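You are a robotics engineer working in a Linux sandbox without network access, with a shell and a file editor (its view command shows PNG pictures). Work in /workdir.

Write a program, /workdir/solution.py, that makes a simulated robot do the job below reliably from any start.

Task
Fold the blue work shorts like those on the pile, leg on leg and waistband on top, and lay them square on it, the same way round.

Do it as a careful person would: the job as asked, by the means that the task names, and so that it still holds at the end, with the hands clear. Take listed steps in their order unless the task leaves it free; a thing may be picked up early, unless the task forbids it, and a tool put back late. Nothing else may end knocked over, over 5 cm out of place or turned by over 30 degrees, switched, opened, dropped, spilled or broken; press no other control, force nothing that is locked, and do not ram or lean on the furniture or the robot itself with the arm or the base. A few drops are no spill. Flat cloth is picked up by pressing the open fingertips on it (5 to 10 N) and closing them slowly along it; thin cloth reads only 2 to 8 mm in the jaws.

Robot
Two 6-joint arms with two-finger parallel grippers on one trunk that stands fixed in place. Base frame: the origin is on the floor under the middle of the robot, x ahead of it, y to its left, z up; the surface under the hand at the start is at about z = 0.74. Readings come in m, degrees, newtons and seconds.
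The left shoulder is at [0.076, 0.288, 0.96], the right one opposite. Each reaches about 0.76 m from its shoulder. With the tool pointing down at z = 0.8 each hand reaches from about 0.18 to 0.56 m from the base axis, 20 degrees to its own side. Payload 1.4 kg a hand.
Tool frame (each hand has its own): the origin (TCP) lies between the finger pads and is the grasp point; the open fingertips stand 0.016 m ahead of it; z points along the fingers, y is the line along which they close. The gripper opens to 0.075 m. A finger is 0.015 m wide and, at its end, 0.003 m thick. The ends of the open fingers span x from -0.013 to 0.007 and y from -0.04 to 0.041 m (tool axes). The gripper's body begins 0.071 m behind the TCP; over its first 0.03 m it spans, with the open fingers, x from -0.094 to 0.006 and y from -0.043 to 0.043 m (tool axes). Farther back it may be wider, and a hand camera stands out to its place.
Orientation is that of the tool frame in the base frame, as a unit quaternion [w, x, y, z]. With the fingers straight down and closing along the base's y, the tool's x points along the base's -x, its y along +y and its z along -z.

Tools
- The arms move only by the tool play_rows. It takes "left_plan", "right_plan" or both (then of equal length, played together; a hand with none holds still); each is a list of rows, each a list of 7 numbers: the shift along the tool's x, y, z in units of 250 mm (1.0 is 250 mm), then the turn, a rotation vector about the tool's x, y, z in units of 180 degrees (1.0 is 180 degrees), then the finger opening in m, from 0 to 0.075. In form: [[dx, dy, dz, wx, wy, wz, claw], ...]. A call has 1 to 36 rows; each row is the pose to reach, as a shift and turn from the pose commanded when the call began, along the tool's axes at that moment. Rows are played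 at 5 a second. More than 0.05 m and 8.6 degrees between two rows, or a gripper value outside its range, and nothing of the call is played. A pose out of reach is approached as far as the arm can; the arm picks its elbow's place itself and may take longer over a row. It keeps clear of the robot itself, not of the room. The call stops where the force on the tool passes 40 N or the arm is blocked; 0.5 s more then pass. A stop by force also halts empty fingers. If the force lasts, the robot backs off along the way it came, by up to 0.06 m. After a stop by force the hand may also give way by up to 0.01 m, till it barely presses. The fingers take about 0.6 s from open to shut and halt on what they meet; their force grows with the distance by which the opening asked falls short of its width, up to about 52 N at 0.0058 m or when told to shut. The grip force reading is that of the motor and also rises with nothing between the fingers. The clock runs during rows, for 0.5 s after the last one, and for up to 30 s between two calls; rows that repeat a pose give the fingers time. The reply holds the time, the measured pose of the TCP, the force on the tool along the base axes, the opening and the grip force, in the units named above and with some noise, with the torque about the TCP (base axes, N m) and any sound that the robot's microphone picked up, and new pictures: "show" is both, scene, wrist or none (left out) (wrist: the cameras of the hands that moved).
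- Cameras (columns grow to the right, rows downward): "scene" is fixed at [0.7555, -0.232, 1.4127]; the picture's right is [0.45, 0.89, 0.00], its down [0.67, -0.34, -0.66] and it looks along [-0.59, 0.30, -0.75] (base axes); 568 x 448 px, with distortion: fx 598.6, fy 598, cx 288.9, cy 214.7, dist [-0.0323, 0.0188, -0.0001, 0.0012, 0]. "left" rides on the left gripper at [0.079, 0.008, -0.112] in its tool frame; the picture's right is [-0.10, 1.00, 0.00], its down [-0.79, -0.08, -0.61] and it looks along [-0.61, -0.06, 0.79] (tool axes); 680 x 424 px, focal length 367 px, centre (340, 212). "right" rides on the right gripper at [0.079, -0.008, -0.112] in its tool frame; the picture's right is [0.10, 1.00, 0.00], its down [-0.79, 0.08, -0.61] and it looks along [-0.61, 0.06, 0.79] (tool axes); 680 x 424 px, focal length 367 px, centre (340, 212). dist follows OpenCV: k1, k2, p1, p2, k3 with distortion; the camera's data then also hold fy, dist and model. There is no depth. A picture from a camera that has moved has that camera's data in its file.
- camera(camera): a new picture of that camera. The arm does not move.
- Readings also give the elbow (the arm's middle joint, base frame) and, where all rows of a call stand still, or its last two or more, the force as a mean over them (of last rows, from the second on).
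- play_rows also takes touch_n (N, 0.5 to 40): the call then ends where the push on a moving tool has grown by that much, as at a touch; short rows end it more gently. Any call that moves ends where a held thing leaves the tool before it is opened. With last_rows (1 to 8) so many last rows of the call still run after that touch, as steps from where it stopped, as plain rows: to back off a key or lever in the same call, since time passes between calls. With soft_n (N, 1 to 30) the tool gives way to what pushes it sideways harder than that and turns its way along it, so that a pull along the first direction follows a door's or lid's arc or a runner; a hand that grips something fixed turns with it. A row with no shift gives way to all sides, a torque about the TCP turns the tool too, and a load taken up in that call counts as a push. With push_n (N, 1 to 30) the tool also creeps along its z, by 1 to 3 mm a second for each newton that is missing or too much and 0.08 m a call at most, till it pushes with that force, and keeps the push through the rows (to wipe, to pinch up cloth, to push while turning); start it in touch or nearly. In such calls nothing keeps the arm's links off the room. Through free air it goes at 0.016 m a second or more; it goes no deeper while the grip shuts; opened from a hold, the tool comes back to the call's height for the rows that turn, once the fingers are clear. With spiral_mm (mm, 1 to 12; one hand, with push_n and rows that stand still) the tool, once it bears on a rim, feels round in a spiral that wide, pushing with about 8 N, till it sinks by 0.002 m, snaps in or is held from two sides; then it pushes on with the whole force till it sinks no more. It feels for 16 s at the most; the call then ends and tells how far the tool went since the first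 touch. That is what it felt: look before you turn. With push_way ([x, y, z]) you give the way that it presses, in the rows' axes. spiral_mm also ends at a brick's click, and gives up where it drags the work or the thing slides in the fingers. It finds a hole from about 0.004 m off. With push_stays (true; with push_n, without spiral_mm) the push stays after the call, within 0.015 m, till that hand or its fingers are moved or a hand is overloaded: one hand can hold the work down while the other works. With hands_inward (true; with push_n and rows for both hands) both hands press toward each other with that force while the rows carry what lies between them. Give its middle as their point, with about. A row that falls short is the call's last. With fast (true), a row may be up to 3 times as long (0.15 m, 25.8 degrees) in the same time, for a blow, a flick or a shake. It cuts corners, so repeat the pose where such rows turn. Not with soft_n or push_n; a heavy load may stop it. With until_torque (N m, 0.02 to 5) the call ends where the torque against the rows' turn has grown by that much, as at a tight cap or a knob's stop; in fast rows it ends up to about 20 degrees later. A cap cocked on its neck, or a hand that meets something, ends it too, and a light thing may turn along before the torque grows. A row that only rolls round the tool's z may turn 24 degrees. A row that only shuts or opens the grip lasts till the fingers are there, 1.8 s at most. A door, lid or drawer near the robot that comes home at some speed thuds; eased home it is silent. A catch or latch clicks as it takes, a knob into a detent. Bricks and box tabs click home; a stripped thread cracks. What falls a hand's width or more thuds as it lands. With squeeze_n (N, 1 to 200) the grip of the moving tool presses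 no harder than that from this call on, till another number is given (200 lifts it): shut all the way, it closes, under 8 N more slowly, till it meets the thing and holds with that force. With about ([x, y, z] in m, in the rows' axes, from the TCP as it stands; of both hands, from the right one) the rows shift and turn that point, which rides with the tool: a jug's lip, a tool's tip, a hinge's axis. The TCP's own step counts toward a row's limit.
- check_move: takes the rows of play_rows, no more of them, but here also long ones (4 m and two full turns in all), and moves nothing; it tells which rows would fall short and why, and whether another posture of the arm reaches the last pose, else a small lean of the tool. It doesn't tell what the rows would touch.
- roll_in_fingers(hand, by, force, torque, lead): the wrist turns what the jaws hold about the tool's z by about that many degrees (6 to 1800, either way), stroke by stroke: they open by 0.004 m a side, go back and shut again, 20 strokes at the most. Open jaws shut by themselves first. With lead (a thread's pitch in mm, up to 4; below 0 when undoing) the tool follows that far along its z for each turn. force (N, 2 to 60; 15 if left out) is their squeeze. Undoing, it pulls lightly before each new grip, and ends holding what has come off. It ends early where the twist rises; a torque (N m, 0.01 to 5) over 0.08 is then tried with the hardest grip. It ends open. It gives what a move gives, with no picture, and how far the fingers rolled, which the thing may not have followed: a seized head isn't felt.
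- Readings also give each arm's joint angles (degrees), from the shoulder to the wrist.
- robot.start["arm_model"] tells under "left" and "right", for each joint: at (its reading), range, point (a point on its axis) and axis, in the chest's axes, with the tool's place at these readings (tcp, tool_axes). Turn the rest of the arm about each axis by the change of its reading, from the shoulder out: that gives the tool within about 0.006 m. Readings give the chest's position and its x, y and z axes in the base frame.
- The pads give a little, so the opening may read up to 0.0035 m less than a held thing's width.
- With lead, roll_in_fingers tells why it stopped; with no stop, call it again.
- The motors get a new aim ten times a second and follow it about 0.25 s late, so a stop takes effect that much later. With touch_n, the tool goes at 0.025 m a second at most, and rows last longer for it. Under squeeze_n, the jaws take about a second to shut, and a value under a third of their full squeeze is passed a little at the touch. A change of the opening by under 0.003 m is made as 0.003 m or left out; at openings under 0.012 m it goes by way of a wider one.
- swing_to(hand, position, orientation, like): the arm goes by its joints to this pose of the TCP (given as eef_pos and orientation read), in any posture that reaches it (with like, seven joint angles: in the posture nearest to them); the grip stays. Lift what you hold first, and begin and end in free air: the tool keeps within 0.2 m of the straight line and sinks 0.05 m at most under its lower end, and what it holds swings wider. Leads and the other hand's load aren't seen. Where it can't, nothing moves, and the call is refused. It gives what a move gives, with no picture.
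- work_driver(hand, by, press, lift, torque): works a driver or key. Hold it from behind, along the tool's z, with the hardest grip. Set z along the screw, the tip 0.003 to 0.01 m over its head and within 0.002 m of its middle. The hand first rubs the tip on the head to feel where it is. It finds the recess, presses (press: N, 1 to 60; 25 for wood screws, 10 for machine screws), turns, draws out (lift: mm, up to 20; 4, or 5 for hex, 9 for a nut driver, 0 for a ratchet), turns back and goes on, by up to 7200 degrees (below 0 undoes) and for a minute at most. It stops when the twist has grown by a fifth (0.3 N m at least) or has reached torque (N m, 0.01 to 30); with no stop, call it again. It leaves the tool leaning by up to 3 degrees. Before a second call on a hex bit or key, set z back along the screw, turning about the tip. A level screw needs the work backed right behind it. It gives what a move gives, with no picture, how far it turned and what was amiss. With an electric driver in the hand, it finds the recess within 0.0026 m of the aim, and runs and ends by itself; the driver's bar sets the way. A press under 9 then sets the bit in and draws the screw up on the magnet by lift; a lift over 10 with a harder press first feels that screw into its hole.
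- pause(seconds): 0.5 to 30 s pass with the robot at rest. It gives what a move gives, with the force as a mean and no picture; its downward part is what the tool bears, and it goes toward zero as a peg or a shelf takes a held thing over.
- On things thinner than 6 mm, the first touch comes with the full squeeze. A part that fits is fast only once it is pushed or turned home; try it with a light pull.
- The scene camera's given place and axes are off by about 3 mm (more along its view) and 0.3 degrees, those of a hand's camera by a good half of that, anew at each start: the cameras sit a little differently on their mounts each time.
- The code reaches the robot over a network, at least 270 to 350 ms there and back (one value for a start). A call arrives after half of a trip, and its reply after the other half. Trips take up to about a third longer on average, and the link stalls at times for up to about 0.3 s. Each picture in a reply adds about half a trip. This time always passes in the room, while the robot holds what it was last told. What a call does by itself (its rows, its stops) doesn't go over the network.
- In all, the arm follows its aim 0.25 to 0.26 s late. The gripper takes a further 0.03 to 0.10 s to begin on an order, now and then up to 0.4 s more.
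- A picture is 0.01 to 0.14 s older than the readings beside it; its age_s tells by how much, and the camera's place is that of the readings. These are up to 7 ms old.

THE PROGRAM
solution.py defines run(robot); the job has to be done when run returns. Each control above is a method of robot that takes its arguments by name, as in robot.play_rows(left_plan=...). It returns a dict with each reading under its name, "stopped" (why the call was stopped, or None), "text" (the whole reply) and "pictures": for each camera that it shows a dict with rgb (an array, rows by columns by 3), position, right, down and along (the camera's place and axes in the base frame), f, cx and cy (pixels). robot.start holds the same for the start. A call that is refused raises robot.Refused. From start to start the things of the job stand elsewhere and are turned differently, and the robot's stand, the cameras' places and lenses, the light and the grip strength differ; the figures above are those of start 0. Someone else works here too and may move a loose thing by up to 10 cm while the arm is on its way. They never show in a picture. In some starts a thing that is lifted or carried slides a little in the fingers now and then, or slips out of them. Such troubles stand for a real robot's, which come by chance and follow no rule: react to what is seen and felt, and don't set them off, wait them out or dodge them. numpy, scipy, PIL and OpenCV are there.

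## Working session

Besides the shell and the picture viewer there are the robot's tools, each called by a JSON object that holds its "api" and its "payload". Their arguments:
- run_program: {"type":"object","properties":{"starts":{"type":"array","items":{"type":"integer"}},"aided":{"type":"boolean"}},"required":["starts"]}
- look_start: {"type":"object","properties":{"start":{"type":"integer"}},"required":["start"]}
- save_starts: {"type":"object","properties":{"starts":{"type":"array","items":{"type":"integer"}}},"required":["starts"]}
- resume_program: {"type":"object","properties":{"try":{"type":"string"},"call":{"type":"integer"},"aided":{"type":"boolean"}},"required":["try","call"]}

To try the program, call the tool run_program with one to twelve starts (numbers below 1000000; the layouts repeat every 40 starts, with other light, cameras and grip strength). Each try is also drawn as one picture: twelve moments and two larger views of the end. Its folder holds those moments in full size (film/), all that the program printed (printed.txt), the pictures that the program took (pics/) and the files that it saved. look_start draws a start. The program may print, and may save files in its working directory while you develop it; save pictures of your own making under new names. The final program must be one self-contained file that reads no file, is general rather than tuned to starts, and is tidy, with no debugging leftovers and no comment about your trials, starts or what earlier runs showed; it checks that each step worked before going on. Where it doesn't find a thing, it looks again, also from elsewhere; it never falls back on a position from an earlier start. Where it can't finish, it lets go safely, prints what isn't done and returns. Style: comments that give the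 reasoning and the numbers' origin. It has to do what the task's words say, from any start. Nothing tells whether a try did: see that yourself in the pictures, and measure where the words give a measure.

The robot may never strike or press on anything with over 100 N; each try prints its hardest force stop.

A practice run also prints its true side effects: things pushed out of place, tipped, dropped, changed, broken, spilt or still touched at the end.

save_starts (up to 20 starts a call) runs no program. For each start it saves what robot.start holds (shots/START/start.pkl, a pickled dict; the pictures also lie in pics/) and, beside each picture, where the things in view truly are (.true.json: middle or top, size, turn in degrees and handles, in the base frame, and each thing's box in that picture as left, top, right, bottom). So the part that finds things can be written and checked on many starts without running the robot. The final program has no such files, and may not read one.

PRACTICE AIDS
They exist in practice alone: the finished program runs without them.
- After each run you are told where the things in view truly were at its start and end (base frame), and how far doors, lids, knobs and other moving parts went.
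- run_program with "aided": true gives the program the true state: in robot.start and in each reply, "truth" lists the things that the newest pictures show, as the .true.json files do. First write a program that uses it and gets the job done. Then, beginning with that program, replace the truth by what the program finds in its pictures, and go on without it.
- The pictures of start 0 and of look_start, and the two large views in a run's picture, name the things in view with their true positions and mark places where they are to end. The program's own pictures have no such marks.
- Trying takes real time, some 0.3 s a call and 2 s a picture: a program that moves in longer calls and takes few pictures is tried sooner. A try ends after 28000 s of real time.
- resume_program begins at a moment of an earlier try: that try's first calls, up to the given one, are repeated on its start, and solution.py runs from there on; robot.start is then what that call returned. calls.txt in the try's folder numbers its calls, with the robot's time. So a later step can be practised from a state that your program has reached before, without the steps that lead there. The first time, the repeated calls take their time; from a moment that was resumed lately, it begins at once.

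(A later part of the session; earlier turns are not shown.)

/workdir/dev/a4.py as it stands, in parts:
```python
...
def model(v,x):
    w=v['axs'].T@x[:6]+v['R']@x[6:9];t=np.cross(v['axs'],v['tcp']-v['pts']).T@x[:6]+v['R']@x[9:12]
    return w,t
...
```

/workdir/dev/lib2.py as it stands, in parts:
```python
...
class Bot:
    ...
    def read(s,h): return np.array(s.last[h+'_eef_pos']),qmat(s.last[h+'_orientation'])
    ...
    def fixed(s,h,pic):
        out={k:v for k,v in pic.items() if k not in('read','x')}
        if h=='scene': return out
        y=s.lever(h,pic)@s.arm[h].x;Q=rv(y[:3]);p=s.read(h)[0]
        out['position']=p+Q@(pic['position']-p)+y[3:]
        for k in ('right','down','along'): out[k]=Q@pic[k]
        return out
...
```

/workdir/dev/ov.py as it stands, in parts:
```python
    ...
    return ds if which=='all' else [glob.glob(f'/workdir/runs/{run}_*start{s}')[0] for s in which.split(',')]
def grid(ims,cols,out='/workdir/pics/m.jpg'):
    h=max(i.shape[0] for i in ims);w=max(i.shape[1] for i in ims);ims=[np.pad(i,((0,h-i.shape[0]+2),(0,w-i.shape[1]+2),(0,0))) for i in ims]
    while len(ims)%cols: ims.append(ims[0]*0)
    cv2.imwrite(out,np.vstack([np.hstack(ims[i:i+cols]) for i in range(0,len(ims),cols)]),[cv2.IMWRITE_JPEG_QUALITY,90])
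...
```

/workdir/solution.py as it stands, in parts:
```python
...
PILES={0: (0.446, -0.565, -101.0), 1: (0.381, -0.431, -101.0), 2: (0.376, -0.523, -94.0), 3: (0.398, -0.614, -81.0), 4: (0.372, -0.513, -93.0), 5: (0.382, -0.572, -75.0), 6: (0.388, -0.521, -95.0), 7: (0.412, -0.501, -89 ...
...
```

```bash
cd /workdir/d2 && cat > p1_base.py <<'E'
from collections import namedtuple

import cv2
import numpy as np
from scipy.ndimage import map_coordinates
from scipy.spatial import cKDTree
from scipy.spatial.transform import Rotation

HANDS = ("left", "right")
SIDE = {"left": 1, "right": -1}
TABLE = 0.74                      # height of the table top, from the task
ZERO = np.zeros(3)


class Failed(Exception):
    """A step did not work; the text says what was seen or felt."""


# ---------------------------------------------------------------- geometry

def vec(*values):
    return np.array(values, float)


def up(height):
    return vec(0, 0, height)


def rotation(vector):
    return cv2.Rodrigues(np.asarray(vector, float))[0]


def rotation_vector(matrix):
    return Rotation.from_matrix(matrix).as_rotvec()


def about_z(degrees):
    return rotation(up(np.radians(degrees)))


def toward(heading):
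    return about_z(heading)[:, 0]


def heading_of(vector):
    return np.degrees(np.arctan2(vector[1], vector[0]))


def lean(degrees, heading):
    """The turn that swings downward fingers out toward a heading."""
    return rotation(np.radians(degrees) * toward(heading - 90))


def pointing_down(heading, tilt=0.0):
    """Fingers down, closing across the heading; the hand's camera looks along it."""
    return lean(tilt, heading) @ about_z(heading) @ np.diag([-1.0, 1.0, -1.0])


class Frame:
    """A place and a heading on the table: u ahead, v to the left, z above the top."""

    def __init__(self, origin, heading):
        self.origin = vec(origin[0], origin[1], TABLE)
        self.heading = heading
        self.axes = about_z(heading)
        self.u, self.v = self.axes[:, 0], self.axes[:, 1]

    def __call__(self, u, v, z=0.0):
        return self.origin + self.axes @ vec(u, v, z)

    def local(self, points):
        return (points - self.origin) @ self.axes

    def at(self, u, v, turn=0.0):
        return Frame(self(u, v), self.heading + turn)
E
cat > p2_see.py <<'E'


# ---------------------------------------------------------------- outlines

class Outline:
    """An outline as points 2 mm apart, with outward normals.

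    A camera above the thing sees the top of its rim against the table, a camera
    beside it the foot of the rim, so each point has both heights.
    """

    def __init__(self, points, normals, top, foot):
        self.points, self.normals, self.top, self.foot = points, normals, top, foot
        self.tree = cKDTree(points)

    @classmethod
    def polygon(cls, corners):
        """From anticlockwise corners (u, v, top, foot) in mm."""
        ring = np.vstack([corners, corners[:1]]) / 1000
        run = np.r_[0, np.cumsum(np.linalg.norm(np.diff(ring[:, :2], axis=0), axis=1))]
        dense = np.stack([np.interp(np.arange(0, run[-1], 0.002), run, c) for c in ring.T], 1)
        along = np.roll(dense[:, :2], -1, 0) - np.roll(dense[:, :2], 1, 0)
        along /= np.linalg.norm(along, axis=1)[:, None]
        return cls(dense[:, :2], along[:, ::-1] * (1, -1), dense[:, 2], dense[:, 3])

    def part(self, wanted):
        keep = wanted(*self.points.T)
        return Outline(self.points[keep], self.normals[keep], self.top[keep], self.foot[keep])

    def raised(self, height):
        return Outline(self.points, self.normals, self.top + height, self.foot + height)


# The left half of the flat shorts (u, v, height in mm), measured in calibrated pictures:
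# from the crotch along the inner seam, the hem, the side seam and the waistband.
LEFT_HALF = vec((293, 1, 2), (299, 9, 2), (318, 17, 2), (474, 34, 3), (480, 44, 4), (480, 272, 4),
                (482, 304, 7), (480, 313, 7), (472, 315, 6), (314, 301, 4), (304, 297, 4),
                (287, 285, 4), (264, 284, 4), (230, 278, 4), (183, 265, 5), (150, 253, 5),
                (95, 228, 5), (44, 199, 5), (6, 197, 8), (0, 190, 7), (2, 150, 4))[:, [0, 1, 2, 2]]
RIGHT_HALF = LEFT_HALF[::-1] * (1, -1, 1, 1)
FLAT = Outline.polygon(np.vstack([RIGHT_HALF, LEFT_HALF]))
WAIST_CORNER = FLAT.part(lambda u, v: (u < 0.14) & (v > 0.04))
HEM_CORNER = FLAT.part(lambda u, v: (u > 0.38) & (v > 0.2))
HALF = Outline.polygon(np.vstack([RIGHT_HALF[:-2] * (1, 1, 0, 0) + (0, 0, 8, 3),
                                  [(290, -4, 9, 4), (0, -4, 11, 6)]]))
LEGS = HALF.part(lambda u, v: u > 0.35)
# A folded pair, measured on the pile; its frame is at the near left corner, where both folds meet.
PACKET = Outline.polygon(vec((0, 0, 18, 8), (0, -279, 18, 8), (30, -288, 12, 3), (194, -302, 8, 3),
                             (194, -212, 8, 3), (218, -190, 22, 8), (262, -188, 22, 6), (262, 0, 20, 6)))


# ---------------------------------------------------------------- seeing

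class View:
    """One picture, reduced to cloth and table pixels and the rays along their border."""

    def __init__(self, picture, hand=None, pivot=None, lever=None):
        self.hand, self.lever = hand, lever
        self.given = (np.array(picture["position"]),
                      np.array([picture["right"], picture["down"], picture["along"]]))
        self.pivot = self.given[0] if pivot is None else pivot
        self.position, self.axes = self.given
        self.focal = vec(picture["f"], picture.get("fy", picture["f"]))
        self.centre = vec(picture["cx"], picture["cy"])
        self.distortion = np.array(picture.get("dist", np.zeros(5)))
        image = cv2.GaussianBlur(picture["rgb"].astype(np.float32), (0, 0), 0.8)
        red, blue = image[..., 0], image[..., 2]
        blueness = (blue - red) / (blue + red + 8)
        bare = (blueness < 0.04) & (red > 75)
        grey = ((blueness < 0.17) & ~bare & (image.max(2) < 110)).astype(np.uint8)
        robot = cv2.dilate(cv2.morphologyEx(grey, cv2.MORPH_OPEN, np.ones((5, 5))), np.ones((7, 7)))
        self.kind = ((blueness > 0.13) * 1.0 - bare).astype(np.float32) * (robot == 0)
        pixels, outward = self._border(red, blue, blueness)
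        self.border, self.beyond = self._rays(pixels), self._rays(pixels + 3 * outward)

    @staticmethod
    def _border(red, blue, blueness):
        """Sub-pixel points, and their outward directions, where cloth meets bright table."""
        cloth = (blueness > 0.13).astype(np.uint8)
        rim = np.argwhere(cloth > cv2.erode(cloth, np.ones((3, 3))))[::3]
        slope = np.stack(np.gradient(cv2.GaussianBlur(cloth.astype(np.float32), (0, 0), 2)), -1)
        outward = -slope[rim[:, 0], rim[:, 1]]
        outward /= np.linalg.norm(outward, axis=1)[:, None] + 1e-9
        steps = np.arange(-5, 5.1, 0.5)
        across = np.moveaxis(rim[:, None] + steps[:, None] * outward[:, None], -1, 0)
        tint, light, level = (map_coordinates(a, across, order=1, mode="nearest")
                              for a in (blueness, red, red - 0.8 * blue))
        middle = (level[:, 2] + level[:, -3]) / 2
        row, step = np.arange(len(rim)), np.argmax(level > middle[:, None], 1).clip(1)
        before, after = level[row, step - 1], level[row, step]
        offset = steps[step - 1] + 0.5 * (middle - before) / (after - before + 1e-9)
        clean = ((tint[:, 0] > 0.15) & (tint[:, -1] < 0.02) & (np.abs(offset) < 3)
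                 & (light[:, -1] > np.maximum(80, 1.6 * light[:, 0])))
        return (rim + offset[:, None] * outward)[clean, ::-1], outward[clean, ::-1]

    def _rays(self, pixels):
        plane = (pixels - self.centre) / self.focal
        if len(plane):
            plane = cv2.undistortPoints(plane[:, None], np.eye(3), self.distortion)[:, 0]
        return np.c_[plane, np.ones(len(plane))]

    def correct(self, twist):
        """Turn the camera about its pivot and shift it, from the place that was given."""
        turn = rotation(twist[:3])
        self.position = self.pivot + turn @ (self.given[0] - self.pivot) + twist[3:]
        self.axes = self.given[1] @ turn.T

    def shows(self, points):
        """For a grid of points: 1 where cloth is seen, -1 where bare table, 0 where neither."""
        seen = (points - self.position) @ self.axes.T
        plane = seen[..., :2] / np.maximum(seen[..., 2:], 1e-3)
        square = np.minimum((plane ** 2).sum(-1, keepdims=True), 1)
        plane = plane * (1 + self.distortion[0] * square + self.distortion[1] * square ** 2)
        pixel = np.clip(plane * self.focal + self.centre, -9, 9999).astype(np.float32)
        return cv2.remap(self.kind, pixel[..., 0], pixel[..., 1], cv2.INTER_NEAREST)

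    def _hit(self, rays, height):
        return self.position + rays * ((TABLE + height - self.position[2]) / rays[:, 2])[:, None]

    def match(self, outline, frame, scale):
        """Pair the border with an outline. Gives for each border point where it lies, the
        direction in which its miss grows, the miss, a weight, and its outline point."""
        down = (self.border @ self.axes)[:, 2] < -0.2
        rays, beyond = self.border[down] @ self.axes, self.beyond[down] @ self.axes
        height = outline.top.mean()
        for _ in range(3):
            places = self._hit(rays, height)
            distance, nearest = outline.tree.query(frame.local(places)[:, :2])
            normals = outline.normals[nearest] @ frame.axes[:2, :2].T
            slant = -(normals * rays[:, :2]).sum(1) / rays[:, 2]
            used, height = height, np.where(slant > 0, outline.top[nearest], outline.foot[nearest])
        facing = ((self._hit(beyond, used) - places)[:, :2] * normals).sum(1) > 0
        miss = ((frame.local(places)[:, :2] - outline.points[nearest]) * outline.normals[nearest]).sum(1)
        gradient = np.c_[normals, slant]
        noise = (np.linalg.norm(places - self.position, axis=1) / self.focal[0] * np.hypot(1, slant)
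                 + 0.25 * np.abs(slant) * (outline.top - outline.foot)[nearest] + 0.0005)
        weight = facing / (1 + (distance / (scale + noise)) ** 2) ** 2 / (noise + scale / 2) ** 2 / 3
        return places, gradient, miss, weight, np.where(facing & (distance < 0.005 + noise), nearest, -1)


CELL = 0.005
GRID = np.stack(np.meshgrid(np.arange(0, 1.1, CELL), np.arange(-1.1, 1.0, CELL), [TABLE],
                            indexing="ij"), -1)[:, :, 0]


def evidence(views, height):
    """A map of the table: 1 cloth, -1 bare, 0 unseen. Cloth can hide bare table but
    bare table cannot hide cloth, so a view of the table counts double."""
    seen = np.array([view.shows(GRID + up(height)) for view in views])
    return np.sign((seen > 0).sum(0) - 2 * (seen < 0).sum(0))


def search(views, outline, guess, reach, turn, margin):
    """The frame near a guess with most cloth just inside the outline and table just outside."""
    seen = evidence(views, outline.foot.mean())
    middle = outline.points.mean(0)
    points, normals = outline.points[::6] - middle, outline.normals[::6]
    probes = np.vstack([points - margin * normals, points + margin * normals])
    wanted = np.repeat([1, -1], len(points))
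    steps = np.arange(-reach, reach + 1e-6, margin / 2)
    centres = guess(*middle)[:2] + np.stack(np.meshgrid(steps, steps), -1).reshape(-1, 2)
    best = (-np.inf, guess)
    for heading in guess.heading + np.arange(-turn, turn + 1e-6, 2.5):
        spots = centres[:, None] + probes @ about_z(heading)[:2, :2].T
        cells = np.rint((spots - GRID[0, 0, :2]) / CELL).astype(int).clip(0, np.array(seen.shape) - 1)
        score = seen[cells[..., 0], cells[..., 1]] @ wanted
        if score.max() > best[0]:
            best = (score.max(), Frame(centres[score == score.max()].mean(0), heading).at(*-middle))
    return best[1]


def frame_slopes(places, gradient, frame):
    """How the misses change with the frame's shift along x and y and its turn."""
    return -np.c_[gradient[:, :2], np.cross(places - frame.origin, gradient)[:, 2]]


def moved(frame, step):
    return Frame(frame.origin[:2] + step[:2], frame.heading + np.degrees(step[2]))


def support(views, outline, frame):
    """The share of the outline, in 2 cm pieces, along which a border is seen."""
    hits = np.concatenate([view.match(outline, frame, 0.003)[4] for view in views])
    return len(np.unique(hits[hits >= 0] // 10)) / np.ceil(len(outline.points) / 10)


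def fit(views, outline, frame, scales=(0.012, 0.008, 0.006, 0.004, 0.003, 0.003)):
    """Refine a frame by Gauss-Newton on the border, trusting far-off points ever less."""
    for scale in scales:
        normal, pull = np.diag(1 / vec(0.02, 0.02, 0.1) ** 2), np.zeros(3)
        for view in views:
            places, gradient, miss, weight, _ = view.match(outline, frame, scale)
            slopes = frame_slopes(places, gradient, frame)
            normal += slopes.T @ (slopes * weight[:, None])
            pull += slopes.T @ (weight * miss)
        frame = moved(frame, -np.linalg.solve(normal, pull))
    return frame


def locate(views, outline, guess, reach=0.12, turn=20):
    """The frame of an outline near a guess, and how much of the outline bears it out."""
    frame = fit(views, outline, search(views, outline, guess, reach, turn, 0.014))
    return frame, support(views, outline, frame)


def calibrate(views, frame):
    """Fit the flat shorts and both arms' errors to all views at once."""
    arm = np.r_[0.015, 0.015, 0.015, 0.03, 0.025, 0.04, [0.003] * 3, [0.002] * 3]
    own = [np.repeat((0.003, 0.0012) if view.hand else (0.005, 0.003), 3) for view in views]
    spread = np.concatenate([vec(0.1, 0.1, 0.3), arm, arm] + own)
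    levers = np.zeros((len(views), 6, len(spread)))
    for i, view in enumerate(views):
        levers[i, :, 27 + 6 * i:33 + 6 * i] = np.eye(6)
        if view.hand:
            first = 3 + 12 * HANDS.index(view.hand)
            levers[i, :, first:first + 12] = view.lever
    state = np.zeros(len(spread))
    for scale in (0.03, 0.03, 0.02, 0.015, 0.01, 0.006, 0.004, 0.002, 0.0015, 0.0012, 0.0012):
        normal, pull = np.diag(1 / spread ** 2), state / spread ** 2
        for view, lever in zip(views, levers):
            view.correct(lever @ state)
            places, gradient, miss, weight, _ = view.match(FLAT, frame, scale)
            slopes = np.c_[np.cross(places - view.pivot, gradient), gradient] @ lever
            slopes[:, :3] = frame_slopes(places, gradient, frame)
            normal += slopes.T @ (slopes * weight[:, None])
            pull += slopes.T @ (weight * miss)
        state -= np.linalg.solve(normal, pull)
        frame, state[:3] = moved(frame, state[:3]), 0
    return frame, {"left": state[3:15], "right": state[15:27]}
E
cat > p3_move.py <<'E'


# ---------------------------------------------------------------- moving

TIP = vec(-0.003, 0, 0.016)       # middle of the fingertips in the tool frame, from the task
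STIFFNESS = vec(80, 80, 80, 11, 11, 11)   # N m / rad of the joints, from presses on the table
JOINTS = [0, 1, 3, 4, 5, 6]       # the third of the seven readings is no joint

# A waypoint: fingertip place, tool orientation, opening, force on the cloth. None keeps a value.
Way = namedtuple("Way", "tip axes gap force", defaults=(None,) * 4)


class Arm:
    """Kinematics from the robot's arm model, and the arm's errors once they are known."""

    def __init__(self, model, chest):
        self.at = np.radians(model["at"])[JOINTS]
        self.points = np.array(model["point"])[JOINTS] + chest
        self.axes = np.array(model["axis"])[JOINTS]
        self.axes /= np.linalg.norm(self.axes, axis=1)[:, None]
        self.tcp = np.array(model["tcp"]) + chest
        self.tool = Rotation.from_matrix(np.array(model["tool_axes"]).T).as_matrix()
        self.least, self.most = np.radians(np.array(model["range"])[JOINTS] + (3, -3)).T
        self.least[2] = np.radians(35)
        self.error = np.zeros(12)

    def forward(self, angles):
        """The TCP, the tool's axes and the Jacobian (turn, then shift)."""
        turn, shift, points, axes = np.eye(3), np.zeros(3), [], []
        for point, axis, change in zip(self.points, self.axes, angles - self.at):
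            points.append(turn @ point + shift)
            axes.append(turn @ axis)
            joint = rotation(axis * change)
            turn, shift = turn @ joint, shift + turn @ (point - joint @ point)
        tcp = turn @ self.tcp + shift
        return tcp, turn @ self.tool, np.hstack([axes, np.cross(axes, tcp - np.array(points))]).T

    def bearing(self, place):
        return heading_of(place - self.points[0])

    def inverse(self, tcp, axes, angles=None):
        """Joint angles for a pose, elbow up, and whether they reach it."""
        if angles is None:
            angles = np.radians([self.bearing(tcp) * self.axes[0, 2], 25, 90, 55, 90, 0])
        scale = np.repeat([0.3, 1.0], 3)
        for _ in range(40):
            now, tool, jacobian = self.forward(angles)
            miss = scale * np.r_[cv2.Rodrigues(axes @ tool.T)[0][:, 0], tcp - now]
            if np.linalg.norm(miss) < 3e-4:
                return angles, True
            jacobian *= scale[:, None]
            step = jacobian.T @ np.linalg.solve(jacobian @ jacobian.T + 1e-4 * np.eye(6), miss)
            step = np.clip(angles + step * min(1, 0.5 / np.abs(step).max()), self.least, self.most) - angles
            if np.abs(step).max() < 1e-4:
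                break
            angles = angles + step
        return angles, False

    def reaching(self, tip, axes, heading=None):
        """The orientation, leaned outward no more than it takes for the fingertips to get there."""
        heading = self.bearing(tip) if heading is None else heading
        for tilt in range(0, 76, 3):
            leaned = lean(tilt, heading) @ axes
            if self.inverse(tip - leaned @ TIP, leaned)[1]:
                return leaned
        raise Failed(f"{np.round(tip, 2)} is out of reach")


class Bot:
    """The robot, moved by true fingertip poses and with corrected cameras."""

    def __init__(self, robot):
        self.robot, self.reply = robot, robot.start
        chest = np.array(robot.start["chest position"])
        self.arms = {hand: Arm(robot.start["arm_model"][hand], chest) for hand in HANDS}
        self.commanded, self.goal = {}, {}
        for hand in HANDS:
            self.adopt(hand, min(self.gap(hand), 0.075))

    def gap(self, hand):
        return float(self.reply[hand + "_finger_gap"])

    def angles(self, hand):
        return np.radians(self.reply[hand + "_joint angles"])[JOINTS]

    def reading(self, hand):
        w, x, y, z = self.reply[hand + "_orientation"]
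        return np.array(self.reply[hand + "_eef_pos"]), Rotation.from_quat([x, y, z, w]).as_matrix()

    def fingertips(self, hand):
        """Where the fingertips truly are, and the tool's true axes."""
        arm, (tcp, axes) = self.arms[hand], self.reading(hand)
        twist = arm.forward(self.angles(hand))[2] @ arm.error[:6]
        axes = rotation(twist[:3]) @ axes
        return tcp + twist[3:] + axes @ TIP, axes

    def adopt(self, hand, gap):
        """Take the measured pose as the commanded one, as the robot does after a stop."""
        self.commanded[hand] = self.reading(hand)
        self.goal[hand] = Way(*self.fingertips(hand), gap, ZERO)

    def view(self, camera, picture=None):
        picture = self.reply["pictures"][camera] if picture is None else picture
        if camera not in HANDS:
            return View(picture)
        arm, (tcp, axes) = self.arms[camera], self.reading(camera)
        lever = np.zeros((6, 12))
        lever[:, :6] = arm.forward(self.angles(camera))[2]
        lever[:3, 6:9] = lever[3:, 9:] = axes
        lever[3:, 6:9] = np.cross(axes.T, tcp - picture["position"]).T
        view = View(picture, camera, tcp, lever)
        view.correct(lever @ arm.error)
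        return view

    def _interpolate(self, ways, step, turn):
        """Waypoints of one or both hands, cut into equally many rows."""
        rows = {hand: [self.goal[hand]] for hand in ways}
        for together in zip(*ways.values()):
            legs, count = [], 1
            for hand, way in zip(ways, together):
                a = rows[hand][-1]
                b = Way(*(old if new is None else new for old, new in zip(a, way)))
                swing, load = rotation_vector(a.axes.T @ b.axes), np.linalg.norm(b.force - a.force)
                angle = np.linalg.norm(swing)
                count = max(count, (np.linalg.norm(b.tip - a.tip) + 0.016 * angle + 0.004 * load) / step,
                            (np.degrees(angle) + 0.8 * load) / turn)
                legs.append((hand, a, b, swing))
            for hand, a, b, swing in legs:
                for t in np.linspace(0, 1, int(np.ceil(count)) + 1)[1:]:
                    rows[hand].append(Way(a.tip + t * (b.tip - a.tip), a.axes @ rotation(t * swing),
                                          a.gap + t * (b.gap - a.gap), a.force + t * (b.force - a.force)))
        return {hand: row[1:] for hand, row in rows.items()}

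    def _commands(self, hand, rows):
        """The poses to ask for: less the arm's errors, plus the joints' give under the force."""
        arm, angles, poses = self.arms[hand], self.angles(hand), []
        for tip, axes, gap, force in rows:
            tcp = tip - axes @ TIP
            angles = arm.inverse(tcp, axes, angles)[0]
            jacobian = arm.forward(angles)[2]
            give = jacobian.T @ np.r_[np.cross(axes @ TIP, force), force] / STIFFNESS
            twist = jacobian @ (give - arm.error[:6])
            poses.append((tcp + twist[3:], rotation(twist[:3]) @ axes, gap))
        return poses

    def move(self, step=0.045, turn=7.8, look=False, **ways):
        """Move one or both hands through waypoints; with look, return their views at the end."""
        rows = self._interpolate({hand: way + [Way()] * look for hand, way in ways.items()}, step, turn)
        poses = {hand: self._commands(hand, row) for hand, row in rows.items()}
        count = len(next(iter(rows.values())))
        for first in range(0, count, 36):
            last, call = min(first + 36, count), {}
            for hand in ways:
                tcp, axes = self.commanded[hand]
                call[hand + "_plan"] = [
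                    np.r_[(p - tcp) @ axes / 0.25, rotation_vector(axes.T @ r) / np.pi, gap].tolist()
                    for p, r, gap in poses[hand][first:last]]
            if look and last == count:
                call["show"] = "wrist"
            self.reply = self.robot.play_rows(**call)
            trouble = self.reply["stopped"] or ("out of reach" in self.reply["text"] and "out of reach")
            for hand in ways:
                self.commanded[hand], self.goal[hand] = poses[hand][last - 1][:2], rows[hand][last - 1]
                if trouble:
                    self.adopt(hand, self.goal[hand].gap)
            if trouble:
                raise Failed(f"a move was stopped: {trouble}")
        return [self.view(hand) for hand in ways] if look else None
E
cat > off.py <<'E'
import pickle,glob,os,sys,json,time
for f in ('p1_base.py','p2_see.py','p3_move.py'): exec(open('/workdir/d2/'+f).read())
np.set_printoptions(precision=3,suppress=True,linewidth=200)
def dirs(run,which='all'):
    ds=sorted(glob.glob(f'/workdir/runs/{run}_*'),key=lambda d:int(d.split('start')[1].split('_')[0]))
    return ds if which=='all' else [glob.glob(f'/workdir/runs/{run}_*start{s}')[0] for s in str(which).split(',')]
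def num(d): return int(d.split('start')[1].split('_')[0])
class FakeRobot:
    def __init__(s,k): s.start=pickle.load(open(f'/workdir/shots/{k%40}/start.pkl','rb'))
def oldview(b,f,err=True):
    p=pickle.load(open(f,'rb'));b.reply=p['read']
    if err:
        for h in HANDS: b.arms[h].error=p['x'][h]
    return b.view(p['cam'],p)
def views(b,d,tag,err=True,cams='lr'): return [oldview(b,f,err) for f in sorted(glob.glob(f'{d}/s???_{tag}_[{cams}].pkl'))]
def shorts(b): return [t for t in b.reply['truth'] if 'own_corners' in t][0]
def tframe(b):
    c=np.array(shorts(b)['own_corners']);return Frame((c[2]+c[3])/2,heading_of(c[2]-c[3])-90)
def diff(a,t): return np.round(np.r_[t.local(a.origin)[:2]*1000,a.heading-t.heading],1)
E
cat > t1.py <<'E'
from off import *
for d in dirs('012')+dirs('011'):
    b=Bot(FakeRobot(num(d)));t0=time.time();V=[b.view(c) for c in ('left','right','scene')]+views(b,d,'survey',False);T=tframe(b)
    f0=search(V,FLAT,Frame((0.22,0),0),0.24,30,0.03);f,e=calibrate(V,f0)
    old=pickle.load(open(glob.glob(d+'/s???_lift_l.pkl')[0],'rb'))['x'];J={h:b.arms[h].forward(np.radians([10,45,95,40,90,0]))[2] for h in HANDS}
    print(num(d),diff(f0,T),diff(f,T),round(support(V,FLAT,f),2),[np.round((J[h]@(e[h]-old[h])[:6])[3:]*1000,1) for h in HANDS],np.array([(v.match(FLAT,f,0.002)[4]>=0).mean() for v in V]).round(2),round(time.time()-t0,1))
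E
python3 t1.py
```

```text
0 [-0.2 -7.2 -1.6] [-3.2 -2.1  0.2] 1.0 [array([-1.7,  0.8,  0.9]), array([-1.5,  0.7,  0.5])] [1.   0.65 0.93 0.69 0.88 1.   1.   0.89 1.  ] 0.9
2 [-17.1  -8.2   0.9] [ 5.5 -3.4  0.1] 0.92 [array([ 2.3, -0.1, -1.4]), array([ 2.1, -0. , -1.2])] [1.   0.74 0.75 0.67 1.   0.98 1.   0.91 1.  ] 0.9
3 [ 5.1 -2.6 -1.6] [-5.9 -1.9  0.1] 0.99 [array([-3.4,  0.5,  0.7]), array([-2.8,  0.9,  1.2])] [1.   0.58 1.   0.65 1.   1.   1.   0.96 1.  ] 1.1
5 [-11.4 -33.6   0.9] [-0.9 -0.5  0.7] 0.98 [array([-1.7,  4.3,  0.9]), array([-0.3,  4.3, -0.7])] [1.   0.6  1.   0.63 1.   1.   1.   1.   1.  ] 1.1
6 [  4.4 -12.5  -1.6] [-3.4 -3.4  0.8] 0.99 [array([-2. ,  3.1,  0.4]), array([-1.3,  2.8,  0.1])] [1.   0.77 0.67 0.66 1.   1.   1.   0.91 1.  ] 1.1
7 [-24.5  -7.6   0.9] [ 7.  -2.8 -0.5] 0.99 [array([ 3.4, -2.2, -1.7]), array([ 2.2, -2.3, -1.5])] [1.   0.68 0.8  0.72 0.95 1.   0.94 0.8  1.  ] 1.2
11 [-9.9 -1.5 -1.6] [-0.7 -2.2 -0. ] 0.98 [array([-0.3,  0.2, -0.1]), array([-0.7, -0. , -0.2])] [1.   0.72 1.   0.75 1.   1.   1.   1.   1.  ] 1.0
13 [-10.6 -11.5  -1.6] [-1.4 -4.7  0.7] 0.98 [array([-1.1,  1.7, -0.1]), array([-0.5,  1.3,  0. ])] [0.91 0.65 0.93 0.7  1.   1.   1.   0.85 1.  ] 1.1
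0 [-0.2 -7.2 -1.6] [-2.8 -1.9  0.1] 1.0 [array([-1.5,  0.9,  0.9]), array([-1.4,  0.9,  0.5])] [1.   0.65 0.93 0.73 0.86 1.   1.   0.82 1.  ] 0.8
2 [-24.5  -7.6   0.9] [ 5.2 -3.5  0.1] 0.93 [array([ 2.1,  0. , -1.4]), array([ 1.9, -0.1, -1.2])] [1.   0.74 0.75 0.66 1.   0.99 1.   0.92 1.  ] 0.8
3 [-2.4 -2.  -1.6] [-6.1 -1.7  0.1] 0.99 [array([-3.5,  0.7,  0.6]), array([-3. ,  1. ,  1.1])] [1.   0.58 1.   0.65 1.   1.   1.   0.95 1.  ] 0.8
5 [-11.4 -33.6   0.9] [-0.8 -0.6  0.7] 0.98 [array([-1.7,  4.2,  1. ]), array([-0.3,  4.3, -0.7])] [1.   0.6  1.   0.67 1.   1.   1.   1.   1.  ] 0.8
6 [  4.4 -12.5  -1.6] [-3.5 -3.   0.7] 0.99 [array([-2. ,  3. ,  0.5]), array([-1.2,  2.8,  0. ])] [1.   0.77 0.67 0.69 1.   1.   1.   0.87 1.  ] 0.8
7 [-24.5  -7.6   0.9] [ 6.8 -3.1 -0.5] 0.99 [array([ 3.2, -2.1, -1.8]), array([ 2.1, -2.3, -1.4])] [1.   0.68 0.8  0.7  0.95 1.   1.   0.81 1.  ] 0.8
11 [-9.9 -1.5 -1.6] [-0.7 -2.1 -0. ] 0.98 [array([-0.3,  0.2, -0.1]), array([-0.7,  0. , -0.3])] [1.   0.72 1.   0.74 1.   1.   0.99 1.   1.  ] 0.9
13 [-10.6 -11.5  -1.6] [-1.  -5.1  0.7] 0.98 [array([-0.9,  1.8, -0.4]), array([-0.2,  1.2,  0.1])] [0.91 0.65 0.93 0.69 1.   1.   1.   0.84 1.  ] 0.9
```

```bash
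cd /workdir/d2 && cat >> off.py <<'E'
def ortho(V,pics,x,y,res,z):
    X,Y=np.meshgrid(np.arange(x[1],x[0],-res),np.arange(y[1],y[0],-res),indexing='ij');P=np.stack([X,Y,np.full_like(X,TABLE+z)],-1)
    best=np.zeros(X.shape);out=np.zeros(X.shape+(3,),np.uint8)
    for v,rgb in zip(V,pics):
        s=(P-v.position)@v.axes.T;uv=(s[...,:2]/np.maximum(s[...,2:],1e-3)*v.focal+v.centre).clip(-9,9999).astype(np.float32)
        im=cv2.remap(np.ascontiguousarray(rgb[:,:,::-1]),uv[...,0],uv[...,1],cv2.INTER_LINEAR)
        m=cv2.morphologyEx((v.kind==0).astype(np.uint8),cv2.MORPH_OPEN,np.ones((7,7)));m=cv2.dilate(m,np.ones((5,5)))
        ok=cv2.remap((1-0.95*m).astype(np.float32),uv[...,0],uv[...,1],cv2.INTER_NEAREST)
        d=P-v.position;w=ok*np.abs(d[...,2])/(d**2).sum(-1);k=w>best;out[k]=im[k];best[k]=w[k]
    return np.clip(255*(out/255.)**0.8,0,255).astype(np.uint8)
def dots(im,P,x,y,res,col):
    r=np.rint((x[1]-P[:,0])/res).astype(int);c=np.rint((y[1]-P[:,1])/res).astype(int);k=(r>=0)&(r<im.shape[0])&(c>=0)&(c<im.shape[1]);im[r[k],c[k]]=col
def world(o,f): return f.origin[:2]+o.points@f.axes[:2,:2].T
def grid(ims,cols,out='/workdir/pics/m.jpg'):
    h=max(i.shape[0] for i in ims);w=max(i.shape[1] for i in ims);ims=[np.pad(i,((0,h-i.shape[0]+2),(0,w-i.shape[1]+2),(0,0))) for i in ims]
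    while len(ims)%cols: ims.append(ims[0]*0)
    cv2.imwrite(out,np.vstack([np.hstack(ims[i:i+cols]) for i in range(0,len(ims),cols)]),[cv2.IMWRITE_JPEG_QUALITY,90])
def label(im,t): cv2.putText(im,t,(4,14),0,0.5,(0,0,255),1,cv2.LINE_AA);return im
E
cat > t2.py <<'E'
from off import *
exec(open('../dev/piles.txt').read())
ims=[]
for d in dirs('012'):
    b=Bot(FakeRobot(num(d)));V=views(b,d,'overH');c=np.array(shorts(b)['own_corners'])
    f,s=locate(V,HEM_CORNER,Frame(c[1]-about_z(30)@vec(0.46,0.33,0),30),0.06,25);o=f'{num(d)} HL {np.round((f(0.48,0.314)-c[1])[:2]*1000)} {f.heading:.0f} {s:.2f}'
    V=views(b,d,'half');c=np.array(shorts(b)['own_corners']);f,s=locate(V,HALF,Frame((0.19,0.18),0));o+=f' | half HR {np.round(f.local(c[0])[:2]*1000)} WR {np.round(f.local(c[3])[:2]*1000)} {f.heading:.1f} {s:.2f}'
    V=views(b,d,'packet');t=shorts(b);c=np.array(t['own_corners']);f,s=locate(V,PACKET,Frame((0.35,0.18),0));o+=f' | pk HR {np.round(f.local(c[0])[:2]*1000)} N {np.round(f.local(t["neck"])[:2]*1000)} {f.heading:.1f} {s:.2f}'
    print(o)
    if glob.glob(d+'/s???_slid2_r.pkl'):
        V=views(b,d,'slid2');x,y,a=PILES[num(d)];P=Frame((x,y),a+90).at(-0.127,0.167)
        im=np.full((400,400,3),255,np.uint8)
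        for v,col in zip(V,((0,0,255),(255,0,0))):
            pl=v.match(PACKET.raised(0.012),P,0.01)[0];dots(im,P.local(pl),(-0.07,0.33),(-0.35,0.05),0.001,col)
        dots(im,PACKET.points,(-0.07,0.33),(-0.35,0.05),0.001,(0,150,0));ims.append(im)
grid(ims,4)
E
python3 t2.py
```

```text
0 HL [-2.  5.] 59 0.91 | half HR [ 477. -316.] WR [  -1. -196.] 2.1 0.88 | pk HR [ 196. -304.] N [267.  -7.] -1.2 0.84
2 HL [2. 2.] 57 0.91 | half HR [ 482. -316.] WR [  10. -202.] 3.3 0.88 | pk HR [ 206. -300.] N [261.  -9.] 1.1 0.84
3 HL [-4.  9.] 56 0.91 | half HR [ 484. -318.] WR [  16. -210.] -1.8 0.81 | pk HR [ 201. -291.] N [269.  -3.] -3.1 0.84
5 HL [-4.  6.] 56 0.91 | half HR [ 477. -315.] WR [  -1. -193.] 2.3 0.85 | pk HR [ 195. -301.] N [267.  -6.] -0.4 0.93
6 HL [-5. 10.] 57 0.91 | half HR [ 476. -311.] WR [  -5. -191.] 3.1 0.88 | pk HR [ 193. -290.] N [ 177. -128.] -2.2 0.55
7 HL [9. 1.] 58 1.00 | half HR [ 478. -318.] WR [  10. -203.] 3.5 0.97 | pk HR [ 187. -300.] N [273.  -5.] 0.8 0.93
11 HL [1. 2.] 57 0.91 | half HR [ 481. -317.] WR [   1. -198.] 1.2 0.97 | pk HR [ 216. -303.] N [ 156. -141.] -0.6 0.62
13 HL [-6.  6.] 56 0.91 | half HR [ 479. -313.] WR [   0. -193.] 2.5 0.88 | pk HR [ 206. -278.] N [270. -10.] -3.4 0.73
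```

View /workdir/pics/m.jpg

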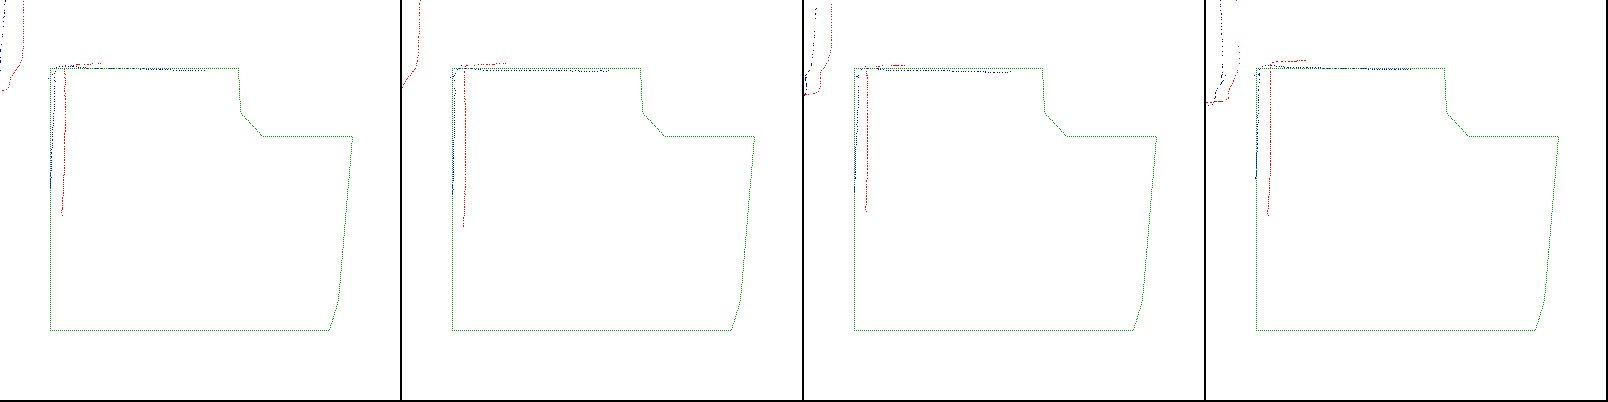

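```bash
cd /workdir/dev; python3 mont.py 012 3,13,5 4 470 drag1_s drag1_r drag2_s end_s; for s in 3 13 5; do grep -A1 -E 'over3|drag1|drag2|rel3|\] lift \|r' ../runs/012_start$s/log.txt | cut -c1-130; done
```

```text
[105.4|713] over3 |r [ 496 -351 821] e[-2 3 1] r1 F[-6 2 -1] g60.1 q[-11 47 70 63 90 59]
     T HR(679 -360 743) HL(657 -365 766) WL(723 -234 748) WR(709 -243 776) N(686 -67 766) top 0.783 open 0.3
--
[112.5|815] lift |r [ 524 -346 776] e[-4 2 -6] r1 F[ 0 0 -1] g11.1 q[-10 58 60 63 90 61]
     T HR(685 -361 743) HL(661 -372 760) WL(724 -236 746) WR(708 -252 771) N(683 -75 767) top 0.806 open 0.28
[115.7|859] drag1 |r [ 431 -558 816] e[0 4 1] r0 F[-5 6 -1] g11.1 q[-38 55 57 68 90 34]
     T HR(590 -560 742) HL(573 -576 767) WL(631 -445 746) WR(617 -461 770) N(586 -283 767) top 0.845 open 0.27
[118.4|899] drag2 |r [ 357 -706 791] e[ 7 16 -1] r3 F[-4 8 0] g11.1 q[-56 65 43 65 88 15]
     T HR(533 -702 763) HL(507 -726 787) WL(574 -591 760) WR(561 -614 784) N(545 -434 789) top 0.818 open 0.29
[121.4|925] rel3 |r [ 301 -727 863] e[ 2 3 -7] r1 F[ 0 0 -1] g35.1 q[-61 57 42 73 90 10]
     T HR(533 -703 762) HL(507 -727 787) WL(573 -592 760) WR(554 -625 778) N(546 -445 792) top 0.805 open 0.3
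[109.0|786] over3 |r [ 523 -279 822] e[1 1 2] r0 F[-1 1 1] g50.0 q[-2 51 64 67 90 76]
     T HR(702 -294 742) HL(689 -297 767) WL(761 -187 743) WR(744 -200 764) N(738 -16 766) top 0.781 open 0.3
--
[116.0|849] lift |r [ 544 -275 775] e[-3 4 -7] r1 F[ 1 0 -1] g10.3 q[-2 62 55 66 89 76]
     T HR(700 -296 742) HL(688 -304 759) WL(757 -193 743) WR(740 -208 761) N(738 -25 768) top 0.799 open 0.29
[119.0|876] drag1 |r [ 433 -460 798] e[ 3 5 -2] r1 F[ 2 0 -1] g10.3 q[-29 43 84 55 89 53]
     T HR(587 -470 742) HL(579 -492 759) WL(648 -397 742) WR(631 -409 758) N(648 -226 767) top 0.82 open 0.28
[121.6|901] drag2 |r [ 332 -602 794] e[ 5 11 2] r2 F[-1 4 0] g10.3 q[-52 46 79 57 88 30]
     T HR(500 -608 779) HL(482 -638 784) WL(561 -540 769) WR(541 -557 788) N(567 -378 795) top 0.814 open 0.29
[124.3|918] rel3 |r [ 276 -611 866] e[ 0 3 -4] r1 F[ 0 1 -2] g35.3 q[-58 35 81 66 90 24]
     T HR(500 -608 778) HL(483 -638 784) WL(561 -540 768) WR(540 -558 785) N(567 -379 795) top 0.809 open 0.3
[105.9|744] over3 |r [ 444 -293 822] e[-3 2 2] r1 F[-3 0 0] g59.7 q[-1 39 85 58 92 22]
     T HR(627 -289 742) HL(605 -256 778) WL(660 -153 744) WR(649 -156 771) N(604 12 764) top 0.778 open 0.3
--
[113.1|838] lift |r [ 458 -270 777] e[-1 -2 -5] r0 F[ 0 0 -1] g6.6 q[ 2 46 84 51 92 26]
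     T HR(623 -292 742) HL(606 -266 777) WL(659 -156 744) WR(648 -160 771) N(603 10 764) top 0.808 open 0.29
[116.5|878] drag1 |r [ 389 -492 815] e[1 6 0] r1 F[-4 4 -1] g6.6 q[-30 40 86 56 91 -6]
     T HR(549 -477 742) HL(554 -474 775) WL(577 -364 742) WR(570 -366 769) N(507 -202 765) top 0.847 open 0.27
[119.1|906] drag2 |r [ 327 -650 794] e[ 4 16 2] r2 F[-4 7 0] g7.0 q[-50 56 61 66 90 -26]
     T HR(502 -613 774) HL(498 -625 795) WL(522 -502 774) WR(511 -513 798) N(448 -350 770) top 0.824 open 0.28
[122.0|926] rel3 |r [ 304 -710 864] e[ 2 1 -6] r1 F[-2 3 -1] g34.7 q[-56 62 35 83 92 -32]
     T HR(502 -613 774) HL(498 -625 794) WL(522 -502 774) WR(512 -513 798) N(448 -349 769) top 0.806 open 0.29
```

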